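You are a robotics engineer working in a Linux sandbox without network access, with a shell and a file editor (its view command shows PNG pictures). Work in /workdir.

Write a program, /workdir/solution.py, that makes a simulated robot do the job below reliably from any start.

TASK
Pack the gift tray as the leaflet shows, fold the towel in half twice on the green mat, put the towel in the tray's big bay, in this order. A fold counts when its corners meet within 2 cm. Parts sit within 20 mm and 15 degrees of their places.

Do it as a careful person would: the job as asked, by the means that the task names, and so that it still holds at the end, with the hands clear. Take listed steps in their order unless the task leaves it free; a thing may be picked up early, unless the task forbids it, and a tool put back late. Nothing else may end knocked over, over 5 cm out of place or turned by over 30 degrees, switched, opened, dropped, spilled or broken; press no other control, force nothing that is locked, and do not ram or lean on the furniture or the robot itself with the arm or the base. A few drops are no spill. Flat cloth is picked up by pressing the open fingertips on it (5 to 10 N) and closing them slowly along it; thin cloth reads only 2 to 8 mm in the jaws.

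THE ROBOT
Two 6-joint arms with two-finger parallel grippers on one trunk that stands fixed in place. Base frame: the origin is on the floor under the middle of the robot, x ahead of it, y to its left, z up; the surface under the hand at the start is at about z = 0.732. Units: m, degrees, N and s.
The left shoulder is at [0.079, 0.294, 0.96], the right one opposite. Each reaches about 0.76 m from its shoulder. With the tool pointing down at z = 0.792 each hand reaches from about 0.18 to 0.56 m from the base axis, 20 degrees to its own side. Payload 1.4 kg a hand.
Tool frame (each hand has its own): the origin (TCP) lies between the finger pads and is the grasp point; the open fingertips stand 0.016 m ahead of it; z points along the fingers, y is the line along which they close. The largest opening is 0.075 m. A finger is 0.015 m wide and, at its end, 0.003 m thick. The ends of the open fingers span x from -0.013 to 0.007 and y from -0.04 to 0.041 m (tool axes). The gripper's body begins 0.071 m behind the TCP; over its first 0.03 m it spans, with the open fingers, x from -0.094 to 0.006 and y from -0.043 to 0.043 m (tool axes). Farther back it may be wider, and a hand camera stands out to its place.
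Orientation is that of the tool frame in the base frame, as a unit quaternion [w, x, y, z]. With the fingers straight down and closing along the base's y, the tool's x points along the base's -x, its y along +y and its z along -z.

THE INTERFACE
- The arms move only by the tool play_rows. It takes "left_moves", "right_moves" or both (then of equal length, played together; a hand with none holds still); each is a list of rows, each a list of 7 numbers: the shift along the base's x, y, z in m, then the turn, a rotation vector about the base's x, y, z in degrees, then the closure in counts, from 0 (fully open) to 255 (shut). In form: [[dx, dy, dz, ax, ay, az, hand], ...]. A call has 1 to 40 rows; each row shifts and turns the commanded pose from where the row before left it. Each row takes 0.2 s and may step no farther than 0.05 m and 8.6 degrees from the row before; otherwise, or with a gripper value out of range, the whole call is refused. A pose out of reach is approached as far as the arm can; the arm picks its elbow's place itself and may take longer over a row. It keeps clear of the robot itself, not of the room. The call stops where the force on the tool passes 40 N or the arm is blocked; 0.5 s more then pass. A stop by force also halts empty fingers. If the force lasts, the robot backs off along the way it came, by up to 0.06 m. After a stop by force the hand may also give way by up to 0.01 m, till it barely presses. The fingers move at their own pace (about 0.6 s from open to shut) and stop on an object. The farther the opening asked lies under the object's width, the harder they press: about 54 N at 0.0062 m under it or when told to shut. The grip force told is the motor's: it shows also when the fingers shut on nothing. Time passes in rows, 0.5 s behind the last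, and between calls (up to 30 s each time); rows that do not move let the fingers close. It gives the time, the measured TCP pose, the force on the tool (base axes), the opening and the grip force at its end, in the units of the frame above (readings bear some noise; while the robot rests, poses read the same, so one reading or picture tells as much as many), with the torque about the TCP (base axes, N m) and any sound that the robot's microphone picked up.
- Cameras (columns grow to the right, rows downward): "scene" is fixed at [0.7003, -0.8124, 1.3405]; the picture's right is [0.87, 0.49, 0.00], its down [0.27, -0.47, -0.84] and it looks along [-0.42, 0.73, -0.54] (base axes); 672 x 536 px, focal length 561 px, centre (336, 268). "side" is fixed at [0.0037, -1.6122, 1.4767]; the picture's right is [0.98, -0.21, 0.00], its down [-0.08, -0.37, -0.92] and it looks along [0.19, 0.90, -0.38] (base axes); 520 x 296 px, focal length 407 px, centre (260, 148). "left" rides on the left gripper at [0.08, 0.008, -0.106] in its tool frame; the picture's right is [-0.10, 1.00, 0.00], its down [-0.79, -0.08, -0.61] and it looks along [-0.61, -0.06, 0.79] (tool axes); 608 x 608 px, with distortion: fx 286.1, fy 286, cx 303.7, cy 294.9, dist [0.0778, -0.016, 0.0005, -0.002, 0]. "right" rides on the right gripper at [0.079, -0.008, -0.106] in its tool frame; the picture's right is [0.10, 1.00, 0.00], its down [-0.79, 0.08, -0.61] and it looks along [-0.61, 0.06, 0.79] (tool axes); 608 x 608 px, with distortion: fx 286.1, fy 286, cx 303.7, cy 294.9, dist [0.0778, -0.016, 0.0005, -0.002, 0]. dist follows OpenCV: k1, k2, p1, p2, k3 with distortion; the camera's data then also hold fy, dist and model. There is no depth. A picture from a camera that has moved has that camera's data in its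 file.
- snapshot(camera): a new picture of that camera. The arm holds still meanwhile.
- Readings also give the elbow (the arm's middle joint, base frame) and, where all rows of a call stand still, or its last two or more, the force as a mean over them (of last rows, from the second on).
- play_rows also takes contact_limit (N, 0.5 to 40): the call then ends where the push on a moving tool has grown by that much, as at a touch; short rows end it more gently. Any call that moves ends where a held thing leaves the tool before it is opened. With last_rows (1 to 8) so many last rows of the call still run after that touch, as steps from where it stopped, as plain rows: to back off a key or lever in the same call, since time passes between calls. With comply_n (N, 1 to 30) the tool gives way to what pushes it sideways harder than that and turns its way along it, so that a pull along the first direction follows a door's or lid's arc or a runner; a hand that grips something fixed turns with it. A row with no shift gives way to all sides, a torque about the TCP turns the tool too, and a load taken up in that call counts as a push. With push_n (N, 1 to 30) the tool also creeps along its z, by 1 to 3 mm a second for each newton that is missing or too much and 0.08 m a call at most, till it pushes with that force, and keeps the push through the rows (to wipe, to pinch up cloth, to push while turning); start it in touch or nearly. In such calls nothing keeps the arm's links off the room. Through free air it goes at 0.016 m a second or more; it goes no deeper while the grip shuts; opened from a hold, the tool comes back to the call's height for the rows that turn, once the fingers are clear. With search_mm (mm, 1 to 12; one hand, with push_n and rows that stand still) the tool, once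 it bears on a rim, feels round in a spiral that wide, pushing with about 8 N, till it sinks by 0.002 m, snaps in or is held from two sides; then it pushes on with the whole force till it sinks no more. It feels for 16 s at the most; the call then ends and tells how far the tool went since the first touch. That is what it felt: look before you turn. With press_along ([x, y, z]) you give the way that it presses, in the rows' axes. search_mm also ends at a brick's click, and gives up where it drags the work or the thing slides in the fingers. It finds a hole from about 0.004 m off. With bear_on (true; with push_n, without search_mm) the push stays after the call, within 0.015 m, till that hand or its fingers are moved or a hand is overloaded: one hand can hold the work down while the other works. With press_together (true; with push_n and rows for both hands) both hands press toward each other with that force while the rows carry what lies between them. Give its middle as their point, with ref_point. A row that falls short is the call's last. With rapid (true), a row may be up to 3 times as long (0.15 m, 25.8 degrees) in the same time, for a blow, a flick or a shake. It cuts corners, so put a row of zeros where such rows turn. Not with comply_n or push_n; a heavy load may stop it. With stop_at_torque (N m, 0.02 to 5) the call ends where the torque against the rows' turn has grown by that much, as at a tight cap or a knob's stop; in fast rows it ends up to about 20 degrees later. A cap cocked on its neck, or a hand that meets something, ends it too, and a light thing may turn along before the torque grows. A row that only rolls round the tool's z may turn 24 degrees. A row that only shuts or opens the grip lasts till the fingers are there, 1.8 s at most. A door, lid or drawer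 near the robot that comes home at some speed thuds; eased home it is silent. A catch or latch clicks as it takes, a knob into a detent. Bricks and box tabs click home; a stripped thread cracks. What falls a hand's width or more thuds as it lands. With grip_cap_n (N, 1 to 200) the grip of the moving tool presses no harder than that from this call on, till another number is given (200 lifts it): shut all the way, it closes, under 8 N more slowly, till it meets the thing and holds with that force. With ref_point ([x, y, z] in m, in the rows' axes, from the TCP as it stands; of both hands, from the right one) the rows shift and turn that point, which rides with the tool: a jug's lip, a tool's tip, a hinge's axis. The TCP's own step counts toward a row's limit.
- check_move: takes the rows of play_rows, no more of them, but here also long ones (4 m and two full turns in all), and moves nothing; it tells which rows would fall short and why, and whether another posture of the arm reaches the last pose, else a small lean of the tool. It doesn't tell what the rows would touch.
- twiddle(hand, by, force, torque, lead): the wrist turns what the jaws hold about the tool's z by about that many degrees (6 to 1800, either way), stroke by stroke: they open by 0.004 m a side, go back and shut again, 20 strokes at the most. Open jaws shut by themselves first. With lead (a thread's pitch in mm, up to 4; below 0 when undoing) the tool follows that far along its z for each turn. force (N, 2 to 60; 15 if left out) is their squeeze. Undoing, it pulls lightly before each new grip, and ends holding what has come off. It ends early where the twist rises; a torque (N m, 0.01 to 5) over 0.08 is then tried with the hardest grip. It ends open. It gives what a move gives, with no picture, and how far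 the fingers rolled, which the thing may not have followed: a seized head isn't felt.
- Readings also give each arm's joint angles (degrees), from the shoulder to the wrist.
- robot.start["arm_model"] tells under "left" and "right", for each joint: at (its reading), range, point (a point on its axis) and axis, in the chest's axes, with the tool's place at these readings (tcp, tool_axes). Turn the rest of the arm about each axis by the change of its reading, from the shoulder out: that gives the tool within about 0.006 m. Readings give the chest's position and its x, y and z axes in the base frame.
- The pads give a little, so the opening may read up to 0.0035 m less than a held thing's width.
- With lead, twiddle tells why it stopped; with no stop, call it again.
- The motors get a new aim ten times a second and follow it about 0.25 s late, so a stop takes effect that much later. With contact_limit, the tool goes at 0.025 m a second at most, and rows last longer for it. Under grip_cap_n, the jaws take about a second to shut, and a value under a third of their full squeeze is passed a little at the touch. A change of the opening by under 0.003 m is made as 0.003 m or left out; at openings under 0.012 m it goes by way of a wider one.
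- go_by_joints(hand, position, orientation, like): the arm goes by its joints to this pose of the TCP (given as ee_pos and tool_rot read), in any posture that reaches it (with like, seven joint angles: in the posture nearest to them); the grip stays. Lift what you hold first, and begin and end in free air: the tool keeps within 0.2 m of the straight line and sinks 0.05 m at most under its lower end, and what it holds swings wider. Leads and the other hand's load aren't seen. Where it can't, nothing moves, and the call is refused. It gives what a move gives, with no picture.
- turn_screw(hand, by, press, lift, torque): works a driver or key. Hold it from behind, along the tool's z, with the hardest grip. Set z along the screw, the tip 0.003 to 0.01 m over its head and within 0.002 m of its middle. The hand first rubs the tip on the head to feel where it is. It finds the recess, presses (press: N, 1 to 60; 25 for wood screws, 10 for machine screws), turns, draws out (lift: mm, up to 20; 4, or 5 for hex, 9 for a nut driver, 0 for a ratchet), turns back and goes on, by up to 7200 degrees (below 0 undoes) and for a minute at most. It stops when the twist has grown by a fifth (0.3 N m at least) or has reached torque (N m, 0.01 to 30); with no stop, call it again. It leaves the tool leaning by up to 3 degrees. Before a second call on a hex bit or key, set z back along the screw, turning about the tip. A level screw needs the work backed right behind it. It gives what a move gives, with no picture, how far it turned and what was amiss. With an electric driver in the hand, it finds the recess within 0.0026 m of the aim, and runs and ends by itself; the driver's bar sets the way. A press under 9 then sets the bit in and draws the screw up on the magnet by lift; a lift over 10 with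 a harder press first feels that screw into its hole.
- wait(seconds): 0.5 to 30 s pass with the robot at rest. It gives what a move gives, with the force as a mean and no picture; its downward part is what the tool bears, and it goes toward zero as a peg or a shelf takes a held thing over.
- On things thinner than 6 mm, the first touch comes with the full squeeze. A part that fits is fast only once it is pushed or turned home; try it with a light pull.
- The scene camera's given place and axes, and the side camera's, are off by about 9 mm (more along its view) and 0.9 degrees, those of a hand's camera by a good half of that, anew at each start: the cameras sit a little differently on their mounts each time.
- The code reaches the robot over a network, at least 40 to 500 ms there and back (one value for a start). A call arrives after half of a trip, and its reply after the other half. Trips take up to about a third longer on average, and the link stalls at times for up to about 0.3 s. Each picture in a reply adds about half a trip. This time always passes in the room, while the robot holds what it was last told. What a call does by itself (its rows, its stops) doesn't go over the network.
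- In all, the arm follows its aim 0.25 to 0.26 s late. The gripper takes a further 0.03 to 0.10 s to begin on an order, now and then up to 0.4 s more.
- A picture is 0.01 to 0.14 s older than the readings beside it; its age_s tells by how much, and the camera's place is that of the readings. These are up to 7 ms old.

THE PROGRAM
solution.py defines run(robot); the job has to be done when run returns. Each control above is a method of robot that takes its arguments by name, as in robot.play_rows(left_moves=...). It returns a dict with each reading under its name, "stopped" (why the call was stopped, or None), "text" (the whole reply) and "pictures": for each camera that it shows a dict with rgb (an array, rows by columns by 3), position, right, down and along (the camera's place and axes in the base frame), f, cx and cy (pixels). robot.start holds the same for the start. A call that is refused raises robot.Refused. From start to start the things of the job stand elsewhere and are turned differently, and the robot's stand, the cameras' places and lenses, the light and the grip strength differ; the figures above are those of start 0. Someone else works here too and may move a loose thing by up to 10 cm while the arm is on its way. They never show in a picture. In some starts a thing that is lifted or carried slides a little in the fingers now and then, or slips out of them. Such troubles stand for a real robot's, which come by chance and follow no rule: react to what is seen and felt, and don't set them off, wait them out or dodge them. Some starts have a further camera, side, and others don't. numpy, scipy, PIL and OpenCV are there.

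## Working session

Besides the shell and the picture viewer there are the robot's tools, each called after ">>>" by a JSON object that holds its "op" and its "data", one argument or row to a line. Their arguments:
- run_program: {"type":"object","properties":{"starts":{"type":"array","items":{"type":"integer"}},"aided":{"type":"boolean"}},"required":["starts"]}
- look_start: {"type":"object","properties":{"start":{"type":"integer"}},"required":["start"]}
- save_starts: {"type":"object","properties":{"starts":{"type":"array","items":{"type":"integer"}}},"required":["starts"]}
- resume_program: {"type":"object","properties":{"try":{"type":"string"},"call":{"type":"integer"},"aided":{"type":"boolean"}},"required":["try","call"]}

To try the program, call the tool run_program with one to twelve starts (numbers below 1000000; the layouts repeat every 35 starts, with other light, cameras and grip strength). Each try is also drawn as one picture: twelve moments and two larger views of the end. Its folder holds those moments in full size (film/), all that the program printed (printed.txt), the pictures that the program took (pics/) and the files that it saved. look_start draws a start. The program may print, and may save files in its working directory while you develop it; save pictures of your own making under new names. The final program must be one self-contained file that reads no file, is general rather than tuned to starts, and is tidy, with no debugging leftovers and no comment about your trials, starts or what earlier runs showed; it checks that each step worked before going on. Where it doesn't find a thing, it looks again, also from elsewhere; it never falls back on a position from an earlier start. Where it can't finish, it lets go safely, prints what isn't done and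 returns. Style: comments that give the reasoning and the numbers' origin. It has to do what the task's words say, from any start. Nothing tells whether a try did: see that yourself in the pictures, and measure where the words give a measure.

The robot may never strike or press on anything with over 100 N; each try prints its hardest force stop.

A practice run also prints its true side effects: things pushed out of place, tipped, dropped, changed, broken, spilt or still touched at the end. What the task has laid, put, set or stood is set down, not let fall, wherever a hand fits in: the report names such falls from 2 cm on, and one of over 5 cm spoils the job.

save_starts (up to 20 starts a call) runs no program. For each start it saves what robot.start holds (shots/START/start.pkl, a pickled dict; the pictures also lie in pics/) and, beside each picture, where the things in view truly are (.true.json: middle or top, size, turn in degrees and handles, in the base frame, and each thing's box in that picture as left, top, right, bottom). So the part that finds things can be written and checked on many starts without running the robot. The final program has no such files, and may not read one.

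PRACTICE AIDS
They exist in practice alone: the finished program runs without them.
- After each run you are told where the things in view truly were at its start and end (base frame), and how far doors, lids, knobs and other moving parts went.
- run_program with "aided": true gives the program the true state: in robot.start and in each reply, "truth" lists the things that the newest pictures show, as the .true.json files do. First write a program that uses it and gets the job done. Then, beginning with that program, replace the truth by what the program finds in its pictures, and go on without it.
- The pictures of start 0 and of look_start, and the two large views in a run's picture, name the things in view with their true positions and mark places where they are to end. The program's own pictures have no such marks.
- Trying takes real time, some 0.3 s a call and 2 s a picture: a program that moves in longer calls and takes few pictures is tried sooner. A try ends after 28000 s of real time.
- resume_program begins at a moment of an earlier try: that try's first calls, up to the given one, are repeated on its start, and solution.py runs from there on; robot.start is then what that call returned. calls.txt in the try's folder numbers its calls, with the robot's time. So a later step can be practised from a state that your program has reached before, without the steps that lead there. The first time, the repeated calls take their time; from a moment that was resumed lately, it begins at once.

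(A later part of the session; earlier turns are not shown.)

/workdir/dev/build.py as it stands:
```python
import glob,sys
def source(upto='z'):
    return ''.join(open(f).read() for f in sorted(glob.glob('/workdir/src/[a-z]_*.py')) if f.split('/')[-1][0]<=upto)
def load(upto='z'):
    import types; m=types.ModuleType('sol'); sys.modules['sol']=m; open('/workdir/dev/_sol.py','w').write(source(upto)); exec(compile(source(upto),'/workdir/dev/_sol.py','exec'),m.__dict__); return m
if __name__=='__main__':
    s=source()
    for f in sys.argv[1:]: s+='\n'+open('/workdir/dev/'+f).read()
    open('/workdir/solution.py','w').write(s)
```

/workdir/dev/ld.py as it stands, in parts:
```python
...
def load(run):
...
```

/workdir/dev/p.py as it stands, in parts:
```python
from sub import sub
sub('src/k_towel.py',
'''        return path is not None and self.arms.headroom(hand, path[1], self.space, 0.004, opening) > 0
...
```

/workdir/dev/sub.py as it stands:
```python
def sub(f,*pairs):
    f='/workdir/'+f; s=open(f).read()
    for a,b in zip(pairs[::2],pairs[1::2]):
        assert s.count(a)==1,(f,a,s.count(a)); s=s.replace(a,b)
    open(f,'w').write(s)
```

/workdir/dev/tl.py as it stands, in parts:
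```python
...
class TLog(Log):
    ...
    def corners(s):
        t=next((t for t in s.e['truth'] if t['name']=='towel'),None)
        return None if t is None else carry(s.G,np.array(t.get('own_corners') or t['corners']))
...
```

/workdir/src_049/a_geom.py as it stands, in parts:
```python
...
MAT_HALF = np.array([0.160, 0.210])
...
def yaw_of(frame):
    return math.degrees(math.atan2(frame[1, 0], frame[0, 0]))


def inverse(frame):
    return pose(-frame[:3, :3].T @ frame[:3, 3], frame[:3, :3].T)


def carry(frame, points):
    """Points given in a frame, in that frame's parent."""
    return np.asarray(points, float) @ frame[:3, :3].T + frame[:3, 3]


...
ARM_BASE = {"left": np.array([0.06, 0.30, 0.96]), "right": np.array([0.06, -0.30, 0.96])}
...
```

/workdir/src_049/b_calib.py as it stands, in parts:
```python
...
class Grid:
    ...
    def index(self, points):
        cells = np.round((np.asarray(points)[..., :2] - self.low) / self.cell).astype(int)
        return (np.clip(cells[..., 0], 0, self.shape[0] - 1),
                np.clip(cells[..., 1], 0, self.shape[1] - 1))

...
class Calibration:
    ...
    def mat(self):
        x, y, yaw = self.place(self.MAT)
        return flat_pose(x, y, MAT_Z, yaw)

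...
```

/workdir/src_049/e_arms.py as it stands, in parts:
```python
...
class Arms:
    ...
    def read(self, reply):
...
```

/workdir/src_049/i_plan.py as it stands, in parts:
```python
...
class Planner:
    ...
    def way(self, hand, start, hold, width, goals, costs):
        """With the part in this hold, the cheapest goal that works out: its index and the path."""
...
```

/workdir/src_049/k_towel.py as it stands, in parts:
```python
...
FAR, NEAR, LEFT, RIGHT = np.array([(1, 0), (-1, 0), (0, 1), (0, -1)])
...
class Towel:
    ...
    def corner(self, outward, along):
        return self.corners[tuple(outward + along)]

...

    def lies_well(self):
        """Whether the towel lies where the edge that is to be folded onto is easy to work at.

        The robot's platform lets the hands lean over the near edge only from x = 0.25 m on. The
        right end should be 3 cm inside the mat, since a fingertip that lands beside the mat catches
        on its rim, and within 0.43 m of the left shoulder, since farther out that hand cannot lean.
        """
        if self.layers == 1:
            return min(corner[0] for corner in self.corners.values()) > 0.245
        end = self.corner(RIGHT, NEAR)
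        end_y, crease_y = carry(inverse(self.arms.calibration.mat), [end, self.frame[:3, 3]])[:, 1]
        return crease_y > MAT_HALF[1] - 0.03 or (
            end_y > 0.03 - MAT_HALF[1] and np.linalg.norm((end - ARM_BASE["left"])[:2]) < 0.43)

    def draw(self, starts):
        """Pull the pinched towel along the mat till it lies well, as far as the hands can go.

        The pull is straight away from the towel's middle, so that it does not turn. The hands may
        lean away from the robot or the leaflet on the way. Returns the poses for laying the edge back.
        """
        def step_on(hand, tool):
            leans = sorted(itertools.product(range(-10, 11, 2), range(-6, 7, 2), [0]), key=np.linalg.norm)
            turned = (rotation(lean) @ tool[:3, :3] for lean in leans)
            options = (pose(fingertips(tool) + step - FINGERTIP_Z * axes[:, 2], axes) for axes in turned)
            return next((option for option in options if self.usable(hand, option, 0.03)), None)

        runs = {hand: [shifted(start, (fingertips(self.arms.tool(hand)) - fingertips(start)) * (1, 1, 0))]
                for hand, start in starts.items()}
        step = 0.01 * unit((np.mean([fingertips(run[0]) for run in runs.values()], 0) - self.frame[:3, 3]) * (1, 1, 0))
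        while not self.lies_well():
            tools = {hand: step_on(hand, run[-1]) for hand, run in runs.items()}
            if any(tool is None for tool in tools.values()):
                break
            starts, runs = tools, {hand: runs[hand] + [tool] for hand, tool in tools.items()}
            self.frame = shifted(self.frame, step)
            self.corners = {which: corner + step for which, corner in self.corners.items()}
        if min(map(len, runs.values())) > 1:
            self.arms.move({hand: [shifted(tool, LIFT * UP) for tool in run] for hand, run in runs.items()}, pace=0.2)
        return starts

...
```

View /workdir/pics/m.png

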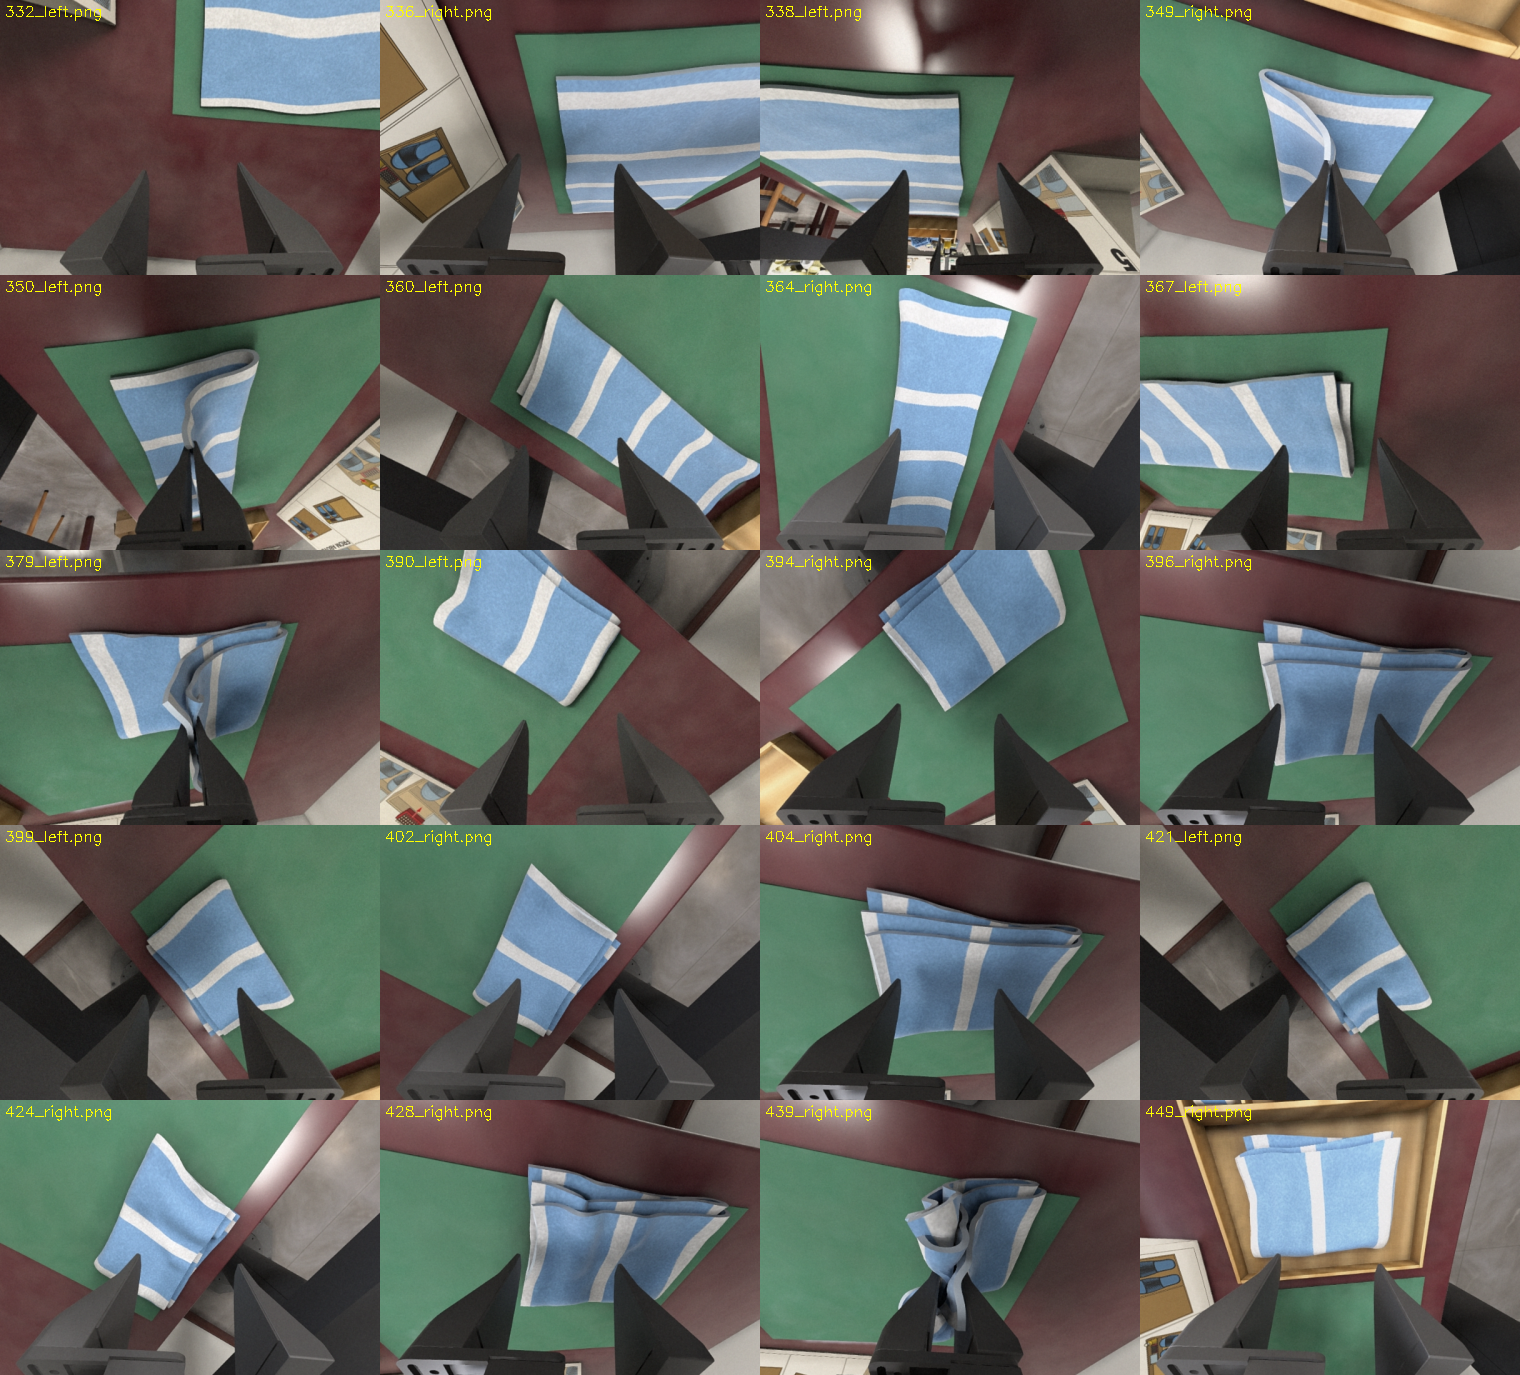

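```bash
cd /workdir/dev; grep -n "MAT_HALF =\|TOWEL_HALF =\|MAT_HALF,\|TOWEL_HALF," ../src/[a-b]*.py | head -3; cat rc.py | head -20 | cut -c1-220; cat > t_d1.py <<'E'
from ld import *
import glob,sys
for f in sorted(sum((glob.glob(f'/workdir/runs/{r}_*/rec.pkl') for r in sys.argv[1:]),[])):
    R=pickle.load(open(f,'rb'))['rec']; m2=[r for r in R if r['kind']=='measured' and r['layers']==2]; m4=[r for r in R if r['kind']=='measured' and r['layers']==4]; st=[r for r in R if r['kind']=='stowed']
    if not(m2 and m4 and st) or m2[-1]['truth'] is None: continue
    a,b,c=m2[-1]['truth']*1e3,m4[0]['truth']*1e3,st[0]['truth']*1e3; sp=lambda L:max(np.linalg.norm((p-q)[:2]) for p in L for q in L)
    print(f.split('/')[-2][:3],f.split('/')[-2][9:].rjust(3),(m2[0]['mat'][:2,3]*1e3).round(-1).astype(int),'c0 F1',a[0,:2].round().astype(int),'c3',a[3,:2].round().astype(int),'c0 F2',b[0,:2].round().astype(int),'d',(b[1:]-b[0])[:,:2].round().astype(int).tolist(),'%.0f -> %.0f'%(sp(b),sp(c)),'yaw %.0f %.0f'%(yaw_of(m2[-1]['frame']),yaw_of(m4[0]['frame'])),len(m4))
E
python3 t_d1.py 042 043 044 045 046 | sort -k3,4
```

```text
../src/a_geom.py:23:MAT_HALF = np.array([0.160, 0.210])
../src/b_calib.py:377:        return (outline_misses(camera, edges[0], mat, MAT_HALF, [MAT_Z]),
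from ld import *
import glob,sys
def recs(runs):
    for f in sorted(sum((glob.glob(f'/workdir/runs/{r}*/rec.pkl') for r in runs),[])):
        d=pickle.load(open(f,'rb')); yield f.split('/')[-2].replace('start',''),d['V'],d['rec']
def tilt(t): return np.degrees(np.arcsin(-t[2,0]))
def cycle(R,L):
    """the records of the last pinch with L layers"""
    ks=[k for k,r in enumerate(R) if r['layers']==L and r['kind']=='pinched' and r['ok']]
    if not ks: return None
    k=ks[-1]; o={'pinched':R[k],'tries':sum(r['layers']==L and r['kind']=='pinched' for r in R)}
    for r in R[:k]:
        if r['kind'] in('measured','pressed','shut') and r['layers']==L: o[r['kind']]=r
    for r in R[k+1:]:
        if r['kind'] in('landed','opened','left') and r['layers']==L: o.setdefault(r['kind'],r)
        if r['kind'] in('measured','stowed'): o['after']=r; break
    return o if 'after' in o else None
def fmt(r): return ' '.join(v if isinstance(v,str) else '%s %.1f'%(k,v) if k=='w' else '%s %.0f'%(k,v) for k,v in r.items())
def stats(rows,key):
    K=[k for k,v in rows[0].items() if not isinstance(v,str)]; A=np.array([[r[k] for k in K] for r in rows],float)
042  11 [340  30] c0 F1 [ -85 -197] c3 [-93 184] c0 F2 [-109 -117] d [[-1, -2], [7, -4], [-3, -1]] 10 -> 23 yaw 2 -2 1
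043  11 [340  30] c0 F1 [-100 -203] c3 [-107  179] c0 F2 [-114 -124] d [[0, -6], [-6, -1], [-4, -1]] 8 -> 13 yaw 2 -2 1
046  81 [340  40] c0 F1 [-104 -199] c3 [-104  183] c0 F2 [-114 -155] d [[0, -4], [-3, -3], [-3, 2]] 7 -> 13 yaw -0 -2 1
042   8 [340 -60] c0 F1 [ -86 -197] c3 [-93 185] c0 F2 [-115  -17] d [[-3, -4], [-3, -3], [-6, -1]] 6 -> 18 yaw 2 -4 1
042   0 [340 -70] c0 F1 [-112 -200] c3 [-136  180] c0 F2 [-145  -35] d [[-4, -6], [-10, -5], [0, 0]] 11 -> 16 yaw 4 2 1
046  70 [340 -70] c0 F1 [ -76 -192] c3 [-77 187] c0 F2 [ -82 -156] d [[-2, -1], [-1, 1], [-1, 8]] 9 -> 13 yaw -0 -2 1
046  78 [340 -70] c0 F1 [ -78 -201] c3 [-91 182] c0 F2 [ -96 -148] d [[2, -3], [6, -2], [-1, 7]] 11 -> 22 yaw 2 -2 1
046  73 [340 130] c0 F1 [ -77 -193] c3 [-78 186] c0 F2 [ -83 -177] d [[-1, -2], [-1, -4], [7, -3]] 8 -> 9 yaw 2 -2 1
043  34 [350 -10] c0 F1 [ -95 -194] c3 [-95 187] c0 F2 [-120  -66] d [[-1, -3], [-1, -3], [1, 0]] 4 -> 10 yaw 2 -2 1
042  34 [350 -20] c0 F1 [-110 -199] c3 [-112  183] c0 F2 [-133  -80] d [[-1, -1], [0, -4], [-6, 3]] 9 -> 28 yaw 2 -4 1
046  69 [350 -20] c0 F1 [-109 -201] c3 [-119  179] c0 F2 [-115 -166] d [[-4, -2], [-7, -4], [-8, 1]] 8 -> 13 yaw 2 -2 1
042   3 [350 130] c0 F1 [ -82 -202] c3 [-91 181] c0 F2 [ -88 -174] d [[-2, -8], [-6, 1], [-2, -3]] 10 -> 12 yaw 2 -2 1
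043  33 [350 130] c0 F1 [ -99 -200] c3 [-111  182] c0 F2 [-106 -172] d [[-5, -6], [-8, -3], [-9, -2]] 9 -> 14 yaw 2 -2 1
044   9 [390 -10] c0 F1 [-120 -199] c3 [-122  182] c0 F2 [-146  -72] d [[-7, -2], [-6, 0], [4, -1]] 11 -> 12 yaw 2 -2 1
045  44 [390 -10] c0 F1 [-122 -198] c3 [-124  182] c0 F2 [-137 -129] d [[-4, -1], [-5, 4], [0, 2]] 6 -> 13 yaw 2 -2 1
042   1 [390 -70] c0 F1 [-119 -201] c3 [-132  181] c0 F2 [-159  -18] d [[4, -6], [2, -6], [6, -4]] 7 -> 20 yaw 4 2 1
043  36 [390 -70] c0 F1 [-119 -202] c3 [-136  180] c0 F2 [-164  -11] d [[-3, -5], [6, -4], [6, -1]] 10 -> 12 yaw 2 2 1
044  10 [390 -70] c0 F1 [-113 -198] c3 [-117  183] c0 F2 [-146  -11] d [[-5, -6], [-5, -4], [-5, -2]] 8 -> 14 yaw 2 -2 1
044  12 [390 140] c0 F1 [-111 -201] c3 [-123  181] c0 F2 [-119 -171] d [[3, -6], [0, -4], [-3, -3]] 7 -> 11 yaw 2 -2 1
046  57 [400 -10] c0 F1 [-116 -202] c3 [-134  180] c0 F2 [-129 -145] d [[-3, -1], [-6, -6], [-5, -2]] 8 -> 11 yaw 2 2 1
042   2 [400 -20] c0 F1 [-114 -202] c3 [-136  179] c0 F2 [-140  -60] d [[-5, -6], [-8, -4], [-7, -5]] 9 -> 12 yaw 2 2 1
043   6 [400 -20] c0 F1 [-118 -197] c3 [-116  187] c0 F2 [-129  -60] d [[-3, -6], [-5, 3], [-4, -5]] 9 -> 13 yaw -2 -2 1
044  39 [400 -70] c0 F1 [-122 -201] c3 [-129  181] c0 F2 [-159  -19] d [[-6, -2], [4, -4], [9, -1]] 15 -> 14 yaw 2 2 1
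045  74 [400 -70] c0 F1 [-118 -200] c3 [-130  181] c0 F2 [-137 -141] d [[-8, -3], [-5, -4], [7, 0]] 15 -> 12 yaw 2 2 1
044  24 [400 130] c0 F1 [-116 -202] c3 [-136  180] c0 F2 [-123 -175] d [[-4, -5], [-4, -1], [-8, 1]] 8 -> 23 yaw 2 -2 1
046  62 [400 130] c0 F1 [-113 -202] c3 [-137  179] c0 F2 [-120 -176] d [[-1, -4], [-1, -5], [-4, -2]] 5 -> 9 yaw 4 2 1
044  26 [440  40] c0 F1 [-120 -202] c3 [-136  180] c0 F2 [-141  -85] d [[-3, -4], [-3, -4], [-4, -2]] 5 -> 12 yaw 2 -2 1
045  61 [440  40] c0 F1 [-118 -202] c3 [-132  179] c0 F2 [-128 -143] d [[-1, -5], [-1, -3], [-5, -2]] 5 -> 13 yaw 2 -2 1
043   7 [440 -10] c0 F1 [-117 -203] c3 [-137  179] c0 F2 [-139  -36] d [[-1, -7], [3, -5], [-3, -7]] 8 -> 10 yaw 2 2 1
044  13 [440 -10] c0 F1 [-121 -202] c3 [-136  179] c0 F2 [-154  -60] d [[-8, 2], [-2, 1], [12, 1]] 20 -> 19 yaw 2 4 1
045  48 [440 -10] c0 F1 [-120 -202] c3 [-139  173] c0 F2 [-157  -46] d [[-4, -4], [-4, 0], [1, -1]] 6 -> 11 yaw 2 2 1
045  49 [440 -20] c0 F1 [-122 -201] c3 [-132  181] c0 F2 [-133 -125] d [[-2, -4], [-2, -2], [-3, 0]] 4 -> 9 yaw 2 2 1
045  55 [440 -70] c0 F1 [-124 -201] c3 [-129  181] c0 F2 [-131 -163] d [[-5, -4], [-6, 1], [-4, 6]] 10 -> 18 yaw 2 4 1
046  63 [450  40] c0 F1 [-114 -201] c3 [-132  177] c0 F2 [-126 -149] d [[-1, -2], [0, -5], [-2, -1]] 5 -> 11 yaw 2 2 1
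046  65 [450  40] c0 F1 [-118 -201] c3 [-130  181] c0 F2 [-127 -156] d [[0, -1], [0, -6], [-3, -1]] 6 -> 14 yaw 2 2 1
043   5 [450  80] c0 F1 [-110 -202] c3 [-134  179] c0 F2 [-129 -123] d [[-1, -2], [0, -3], [-2, 3]] 6 -> 10 yaw 4 4 1
045  53 [450 -60] c0 F1 [-112 -202] c3 [-136  179] c0 F2 [-131 -127] d [[-1, -5], [1, -3], [8, -3]] 9 -> 13 yaw 4 4 1
045  60 [460 -60] c0 F1 [-113 -202] c3 [-136  180] c0 F2 [-158  -13] d [[-1, -2], [1, 0], [-3, 3]] 5 -> 12 yaw 4 2 1
044  25 [460 -70] c0 F1 [-114 -200] c3 [-125  183] c0 F2 [-158  -14] d [[-2, -4], [3, -5], [15, -2]] 17 -> 18 yaw 4 4 1
046  58 [490  80] c0 F1 [-107 -198] c3 [-128  180] c0 F2 [-121 -146] d [[2, -8], [1, -8], [-1, -5]] 8 -> 11 yaw 2 2 1
045  54 [500  40] c0 F1 [-109 -201] c3 [-128  179] c0 F2 [-117 -162] d [[2, 0], [1, -3], [-2, 1]] 5 -> 11 yaw 4 2 1
045  56 [500 -10] c0 F1 [-110 -197] c3 [-116  180] c0 F2 [-120 -155] d [[1, -4], [-3, -2], [7, 7]] 13 -> 12 yaw 2 4 1
```

```bash
cd /workdir/dev; cat t_dry2.py | cut -c1-250; grep -n "ARM_BASE" ../src/a_geom.py | head -3; ls ../runs/04[2-6]*/ck_*.pkl | wc -l
```

```text
from t_dry import *
Scene.look=lambda s,h:None; Towel.find_edge=lambda *a:None; Towel.update_corner=lambda *a:None; Towel.left_behind=lambda *a:False; Towel.check_stowed=lambda s:None
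def measure(T):
    T.space=T.scene.space()
    if T.layers==1: T.frame=T.arms.calibration.mat@flat_pose(-.003+float(os.environ.get('DX',0)),-.003,0,3.5)
    T.corners={w:carry(T.frame,np.r_[w*T.half,0]) for w in CORNERS}
Towel.measure=measure; sol.DOUBLED_PLY=1
_d=Towel.draw
def d(T,*a): t=time.time(); s=T.frame; r=_d(T,*a); print('pull',((T.frame-s)[:2,3]*1e3).round(),['t%d b%d'%(np.degrees(np.arcsin(-q[2,0])),np.degrees(np.arcsin(q[2,1]))) for q in r.values()],'%.1fs'%(time.time()-t),end=' '); return r
Towel.draw=d
_l=Towel.landing_pose
def l(T,h,*a):
    e=_l(T,h,*a)
    if 1: print(h[0]+'b%d t%d J%d'%(np.degrees(np.arcsin(-e[2,1]*np.sign(e[1,1]) if T.layers>1 else e[0,2])),np.degrees(np.arcsin(-e[2,0])),T.arms.reach(h,[e])[0][2]),end=' ')
    return e
Towel.landing_pose=l
_p=Towel.pinch_pose
def p(T,h,*a):
    r=_p(T,h,*a)
    if T.layers<4: print('P'+h[0],'t%d s%d'%(np.degrees(np.arcsin(-r[0][2,0])),r[1]),end=' ')
    if T.layers==4: print('stow t%d'%np.degrees(np.arcsin(-r[0][2,0])),T.arms.reach('right',[r[0]])[0].round(),end=' ')
    return r
Towel.pinch_pose=p
_h=Towel.hanging_pose
def hp(T,*a):
    r=_h(T,*a); print('h(t%.0f b%.0f J%d)'%(tilt_of(r),np.degrees(np.arcsin(r[2,1])),T.arms.reach('right',[r])[0][2]),end=' '); return r
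Towel.hanging_pose=hp
for s in map(int,sys.argv[1:]):
    sc,_=dry(s,[]); T=Towel(sc); t=time.time(); print(s,(sc.arms.calibration.mat[:2,3]*1e3).round(),end=' ')
    try: T.fold_first(); T.fold_second(); T.stow(); withdraw(sc); print('ok',sc.arms.robot.calls,'%.0fs'%(time.time()-t))
    except Trouble as e: print(e)
135:ARM_BASE = {"left": np.array([0.06, 0.30, 0.96]), "right": np.array([0.06, -0.30, 0.96])}
142:    shoulder = ARM_BASE[hand] + plane[:, 0] * SHOULDER_OFFSET
150:            np.array([ARM_BASE[hand], shoulder, elbow, pitch, wrist, wrist]),
0ls: cannot access '../runs/04[2-6]*/ck_*.pkl': No such file or directory
```

```bash
cd /workdir/dev; cat > /tmp/ed.py <<'E'
from sub import sub
s=open('/workdir/src/k_towel.py').read()
a=s.index('    def lies_well(self):'); b=s.index('    def draw(self, starts):')
sub('src/k_towel.py',s[a:b],'''    def way_to_the_left(self):
        """How far the towel has to be drawn to the left for the second fold, with its crease still on the mat.

        The right end should be 3 cm inside the mat, since a fingertip that lands beside the mat catches
        on its rim, and within 0.43 m of the left shoulder, since farther out that hand cannot lean.
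        """
        end = self.corner(RIGHT, NEAR)
        ahead, aside, _ = ARM_BASE["left"] - end
        end_y, crease_y = carry(inverse(self.arms.calibration.mat), [end, self.frame[:3, 3]])[:, 1]
        needed = max(0.03 - MAT_HALF[1] - end_y, aside - math.sqrt(max(0.43 ** 2 - ahead ** 2, 0.0)))
        return min(needed, MAT_HALF[1] - 0.03 - crease_y)

    def lies_well(self):
        """Whether the towel lies where the edge that is to be folded onto is easy to work at.

        The robot's platform lets the hands lean over the near edge only from x = 0.25 m on. That edge
        also needs room on the mat: drawn to the left by a corner, it comes nearer by a quarter of the way.
        """
        if self.layers > 1:
            return self.way_to_the_left() <= 0
        room = MAT_HALF[0] + carry(inverse(self.arms.calibration.mat), self.corner(RIGHT, NEAR))[0]
        return min(corner[0] for corner in self.corners.values()) > 0.245 and room > 0.01 + self.way_to_the_left() / 4

''')
E
PYTHONPATH=. python3 /tmp/ed.py; head -30 t_dry.py | cut -c1-200; (python3 t_dry2.py 0 1 2 3 4 5 6 7 8 9 10 11 12 13 14 15 16 17 > /tmp/a.txt 2>&1 & python3 t_dry2.py 18 19 20 21 22 23 24 25 26 27 28 29 30 31 32 33 34 > /tmp/b.txt 2>&1; wait); cat /tmp/a.txt /tmp/b.txt | sed 's/stow.*ok/ok/' | cut -c1-230
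```

```text
# kinematic dry run of an experiment file: no physics, no pictures
from t_plan import *
import sol
class Kin:
    Refused=KeyError
    def __init__(s,arms): s.arms=arms; s.j=dict(arms.joints); s.w={h:.075 for h in HANDS}; s.T={}; s.log=[{}]; s.rows=0; s.calls=0
    def play_rows(s,**k):
        s.calls+=1
        for h in HANDS:
            for r in k.get(h+'_moves',[]):
                assert np.linalg.norm(r[:3])<=.05 and np.linalg.norm(r[3:6])<=8.6,r
                t=arm_chain(h,s.j[h])[0]; t=pose(t[:3,3]+r[:3],rotation(r[3:6])@t[:3,:3]); s.j[h]=solve_arm(h,t); s.w[h]=max(.075*(1-r[6]/255),.01); s.rows+=1
        r=dict(stopped=None)
        for h in HANDS: r.update({h+'_joint angles':np.insert(s.j[h],2,0),h+'_gripper_width':s.w[h],h+'_grasp_force':50,h+'_contact_force':[0,0,0]})
        return r
def dry(s,files):
    sc=setup(s); arms=sc.arms; c=arms.calibration; arms.robot=Kin(arms)
    for p in sc.parts: p.pose=c.tray@flat_pose(*p.place,0,p.turns[0])
    G=sol.__dict__
    return sc,G
if __name__=='__main__':
    G=sol.__dict__
    for f in ('aid.py','spy.py','e12.py',sys.argv[1]): exec(open(f).read(),G)
    G['out']=lambda *a:print(*a) if not str(a[0]).startswith(('pinch_pose','RESULT')) else 0
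    Arms.picture=lambda s,h:None; Scene.look=lambda s,h:None; Towel.measure=lambda s:None; Towel.find_edge=lambda *a:None
    for s in map(int,sys.argv[2:]):
        sc,_=dry(s,[]); c=sc.arms.calibration; T=Towel(sc); T.layers=4; T.half=T.half/2
        for final,lean in ((False,30),(True,15)):
            T.frame=c.mat@flat_pose(-.06,-.10,0,2); T.corners={w:carry(T.frame,np.r_[w*T.half,0]) for w in CORNERS}
            G['cycle'](T,dict(bank=36,inset=.03,opening=.074,follow=.5),final,lean); T.views=[]
0 [345. -65.] Pr t8 s0 Pl t8 s0 pull [50.  4.] ['t7 b-4', 't14 b3'] 0.0s rb14 t8 J159 lb15 t8 J136 Pl t8 s0 pull [-36. 176.] ['t-1 b-7'] 0.0s lb-14 t0 J57 ok 67 1s
1 [395. -65.] Pr t8 s0 Pl t8 s0 pull [20.  2.] ['t8 b5', 't10 b-3'] 0.0s rb14 t8 J155 lb15 t8 J133 Pl t8 s0 pull [-38. 186.] ['t-1 b-7'] 0.0s lb-14 t8 J64 ok 67 1s
2 [395. -15.] Pr t28 s25 Pl t8 s0 pull [10.  1.] ['t28 b3', 't8 b-5'] 0.0s rb9 t8 J154 lb15 t8 J144 Pl t8 s0 pull [-28. 137.] ['t-1 b-7'] 0.0s lb-14 t8 J64 ok 67 1s
3 [345. 135.] Pr t12 s0 Pl t8 s0 pull [40.  3.] ['t13 b-2', 't8 b-5'] 0.0s rb14 t8 J124 lb10 t8 J163 Pl t0 s0 pull [-5. 19.] ['t-1 b-8'] 0.0s lb-14 t8 J76 ok 67 1s
4 [395. -65.] Pr t8 s0 Pl t8 s0 pull [20.  2.] ['t8 b5', 't10 b-3'] 0.0s rb14 t8 J155 lb15 t8 J133 Pl t8 s0 pull [-38. 186.] ['t-1 b-7'] 0.0s lb-14 t8 J64 ok 67 1s
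5 [445.  85.] Pr t36 s20 Pl t16 s0 pull [0. 0.] ['t36 b4', 't16 b-5'] 0.0s rb10 t8 J131 lb15 t8 J151 Pl t8 s0 pull [-15.  68.] ['t8 b-8'] 0.0s lb-14 t8 J61 ok 66 1s
6 [395. -15.] Pr t8 s0 Pl t8 s0 pull [10.  1.] ['t8 b5', 't8 b-5'] 0.0s rb14 t8 J151 lb15 t8 J144 Pl t8 s0 pull [-28. 137.] ['t-1 b-7'] 0.0s lb-14 t8 J64 ok 67 1s
7 [445. -15.] Pr t32 s15 Pl t28 s0 pull [20.  2.] ['t32 b1', 't28 b-1'] 0.0s rb11 t8 J140 lb15 t8 J134 Pl t8 s0 pull [-35. 166.] ['t8 b-8'] 0.0s lb-14 t8 J61 ok 67 1s
8 [345. -65.] Pr t8 s0 Pl t8 s0 pull [30.  2.] ['t7 b-2', 't8 b-5'] 0.1s rb14 t8 J163 lb0 t8 J130 Pl t-4 s0 pull [-39. 165.] ['t-11 b-7'] 0.0s lb-14 t0 J58 ok 67 1s
9 [395. -15.] Pr t8 s0 Pl t8 s0 pull [10.  1.] ['t8 b5', 't8 b-5'] 0.0s rb14 t8 J151 lb15 t8 J144 Pl t8 s0 pull [-28. 137.] ['t-1 b-7'] 0.0s lb-14 t8 J64 ok 67 1s
10 [395. -65.] Pr t8 s0 Pl t8 s0 pull [20.  2.] ['t8 b5', 't10 b-3'] 0.0s rb14 t8 J155 lb15 t8 J133 Pl t8 s0 pull [-38. 186.] ['t-1 b-7'] 0.0s lb-14 t8 J64 ok 67 1s
11 [345.  35.] Pr t8 s0 Pl t8 s0 pull [20.  2.] ['t7 b0', 't8 b-5'] 0.1s rb9 t8 J145 lb-4 t8 J145 Pl t-4 s0 pull [-19.  78.] ['t-7 b-7'] 0.0s lb-14 t0 J61 ok 67 1s
12 [395. 135.] Pr t36 s0 Pl t8 s0 pull [0. 0.] ['t36 b4', 't8 b-5'] 0.0s rb14 t8 J124 lb15 t8 J166 Pl t8 s0 pull [-6. 29.] ['t4 b-7'] 0.0s lb-14 t8 J77 ok 66 1s
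13 [445. -15.] Pr t32 s15 Pl t28 s0 pull [20.  2.] ['t32 b1', 't28 b-1'] 0.0s rb11 t8 J140 lb15 t8 J134 Pl t8 s0 pull [-35. 166.] ['t8 b-8'] 0.0s lb-14 t8 J61 ok 67 1s
14 [445. -15.] Pr t32 s15 Pl t28 s0 pull [20.  2.] ['t32 b1', 't28 b-1'] 0.0s rb11 t8 J140 lb15 t8 J134 Pl t8 s0 pull [-35. 166.] ['t8 b-8'] 0.0s lb-14 t8 J61 ok 67 1s
15 [445. -15.] Pr t32 s15 Pl t28 s0 pull [20.  2.] ['t32 b1', 't28 b-1'] 0.0s rb11 t8 J140 lb15 t8 J134 Pl t8 s0 pull [-35. 166.] ['t8 b-8'] 0.0s lb-14 t8 J61 ok 67 1s
16 [395. -15.] Pr t8 s0 Pl t8 s0 pull [10.  1.] ['t8 b5', 't8 b-5'] 0.0s rb14 t8 J151 lb15 t8 J144 Pl t8 s0 pull [-28. 137.] ['t-1 b-7'] 0.0s lb-14 t8 J64 ok 67 1s
17 [395. -15.] Pr t8 s0 Pl t8 s0 pull [10.  1.] ['t8 b5', 't8 b-5'] 0.0s rb14 t8 J151 lb15 t8 J144 Pl t8 s0 pull [-28. 137.] ['t-1 b-7'] 0.0s lb-14 t8 J64 ok 67 1s
18 [445. -65.] Pr t24 s20 Pl t28 s5 pull [20.  2.] ['t25 b0', 't30 b-1'] 0.0s rb10 t8 J145 lb14 t8 J126 Pl t8 s0 pull [-38. 186.] ['t8 b-8'] 0.0s lb-14 t8 J47 ok 67 1s
19 [495.  35.] Pr t44 s30 Pl t36 s20 pull [20.  2.] ['t45 b0', 't37 b-1'] 0.0s rb8 t8 J124 lb12 t8 J134 Pl t8 s0 pull [-35. 166.] ['t8 b-8'] 0.0s lb-14 t8 J63 ok 67 1s
20 [445. -65.] Pr t24 s20 Pl t28 s5 pull [20.  2.] ['t25 b0', 't30 b-1'] 0.0s rb10 t8 J145 lb14 t8 J126 Pl t8 s0 pull [-38. 186.] ['t8 b-8'] 0.0s lb-14 t8 J47 ok 67 1s
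21 [495. -15.] Pr t44 s30 Pl t39 s15 pull [20.  2.] ['t45 b0', 't41 b1'] 0.0s rb8 t8 J129 lb13 t8 J127 Pl t8 s0 pull [-39. 186.] ['t8 b-8'] 0.0s lb-14 t8 J52 ok 67 1s
22 [395. -15.] Pr t8 s0 Pl t8 s0 pull [10.  1.] ['t8 b5', 't8 b-5'] 0.0s rb14 t8 J151 lb15 t8 J144 Pl t8 s0 pull [-28. 137.] ['t-1 b-7'] 0.0s lb-14 t8 J64 ok 67 1s
23 [495.  85.] Pr t44 s30 Pl t32 s25 pull [10.  1.] ['t44 b2', 't33 b-1'] 0.0s rb8 t8 J120 lb11 t8 J140 Pl t8 s0 pull [-25. 117.] ['t8 b-8'] 0.0s lb-14 t8 J63 ok 67 1s
24 [395. 135.] Pr t36 s0 Pl t8 s0 pull [0. 0.] ['t36 b4', 't8 b-5'] 0.0s rb14 t8 J124 lb15 t8 J166 Pl t8 s0 pull [-6. 29.] ['t4 b-7'] 0.0s lb-14 t8 J77 ok 66 1s
25 [445. -65.] Pr t24 s20 Pl t28 s5 pull [20.  2.] ['t25 b0', 't30 b-1'] 0.0s rb10 t8 J145 lb14 t8 J126 Pl t8 s0 pull [-38. 186.] ['t8 b-8'] 0.0s lb-14 t8 J47 ok 67 1s
26 [445.  35.] Pr t36 s15 Pl t20 s0 pull [10.  1.] ['t36 b2', 't22 b-3'] 0.0s rb11 t8 J136 lb15 t8 J144 Pl t8 s0 pull [-25. 117.] ['t8 b-8'] 0.0s lb-14 t8 J61 ok 67 1s
27 [395. 135.] Pr t36 s0 Pl t8 s0 pull [0. 0.] ['t36 b4', 't8 b-5'] 0.0s rb14 t8 J124 lb15 t8 J166 Pl t8 s0 pull [-6. 29.] ['t4 b-7'] 0.0s lb-14 t8 J77 ok 66 1s
28 [445.  35.] Pr t36 s15 Pl t20 s0 pull [10.  1.] ['t36 b2', 't22 b-3'] 0.0s rb11 t8 J136 lb15 t8 J144 Pl t8 s0 pull [-25. 117.] ['t8 b-8'] 0.0s lb-14 t8 J61 ok 67 1s
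29 [445.  35.] Pr t36 s15 Pl t20 s0 pull [10.  1.] ['t36 b2', 't22 b-3'] 0.0s rb11 t8 J136 lb15 t8 J144 Pl t8 s0 pull [-25. 117.] ['t8 b-8'] 0.0s lb-14 t8 J61 ok 67 1s
30 [445.  35.] Pr t36 s15 Pl t20 s0 pull [10.  1.] ['t36 b2', 't22 b-3'] 0.0s rb11 t8 J136 lb15 t8 J144 Pl t8 s0 pull [-25. 117.] ['t8 b-8'] 0.0s lb-14 t8 J61 ok 67 1s
31 [445. -15.] Pr t32 s15 Pl t28 s0 pull [20.  2.] ['t32 b1', 't28 b-1'] 0.0s rb11 t8 J140 lb15 t8 J134 Pl t8 s0 pull [-35. 166.] ['t8 b-8'] 0.0s lb-14 t8 J61 ok 67 1s
32 [395. -15.] Pr t36 s25 Pl t8 s0 pull [0. 0.] ['t36 b4', 't8 b-5'] 0.1s rb9 t8 J156 lb15 t8 J146 Pl t8 s0 pull [-28. 137.] ['t-1 b-7'] 0.0s lb-14 t4 J62 ok 66 1s
33 [345. 135.] Pr t12 s0 Pl t8 s0 pull [50.  4.] ['t13 b-4', 't8 b-5'] 0.0s rb14 t8 J123 lb15 t8 J166 Pl t8 s0 pull [-4. 20.] ['t6 b-8'] 0.0s lb-14 t8 J74 ok 67 1s
34 [345. -15.] Pr t8 s0 Pl t8 s0 pull [50.  4.] ['t7 b0', 't8 b-5'] 0.0s rb14 t8 J152 lb15 t8 J147 Pl t8 s0 pull [-26. 127.] ['t-1 b-7'] 0.0s lb-14 t8 J63 ok 67 1s
```

```bash
cd /workdir; sed -i 's|room > 0.01 + self.way_to_the_left() / 4|room > 0.02 + self.way_to_the_left() / 4|' src/k_towel.py; cd dev; python3 t_dry2.py 1 19 20 21 32 | sed 's/stow.*ok/ok/' | cut -c1-230; cd ..; python3 dev/build.py aid.py spy.py e12.py e17.py e22.py
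```

```text
1 [395. -65.] Pr t8 s0 Pl t8 s0 pull [30.  3.] ['t7 b3', 't12 b-2'] 0.0s rb14 t8 J152 lb15 t8 J132 Pl t8 s0 pull [-38. 186.] ['t4 b-7'] 0.0s lb-14 t8 J61 ok 67 1s
19 [495.  35.] Pr t44 s30 Pl t36 s20 pull [30.  3.] ['t41 b-7', 't38 b2'] 0.0s rb8 t8 J122 lb12 t8 J131 Pl t8 s0 pull [-35. 166.] ['t8 b-8'] 0.0s lb-14 t8 J59 ok 67 1s
20 [445. -65.] Pr t24 s20 Pl t28 s5 pull [30.  3.] ['t26 b-2', 't30 b0'] 0.0s rb10 t8 J142 lb14 t8 J125 Pl t8 s0 pull [-38. 186.] ['t8 b-8'] 0.0s lb-14 t8 J43 ok 67 1s
21 [495. -15.] Pr t44 s30 Pl t39 s15 pull [30.  3.] ['t40 b-8', 't42 b3'] 0.0s rb8 t8 J127 lb13 t8 J125 Pl t8 s0 pull [-39. 186.] ['t8 b-8'] 0.0s lb-14 t8 J47 ok 67 1s
32 [395. -15.] Pr t36 s25 Pl t8 s0 pull [0. 0.] ['t36 b4', 't8 b-5'] 0.0s rb9 t8 J156 lb15 t8 J146 Pl t8 s0 pull [-28. 137.] ['t-1 b-7'] 0.0s lb-14 t4 J62 ok 66 1s
```

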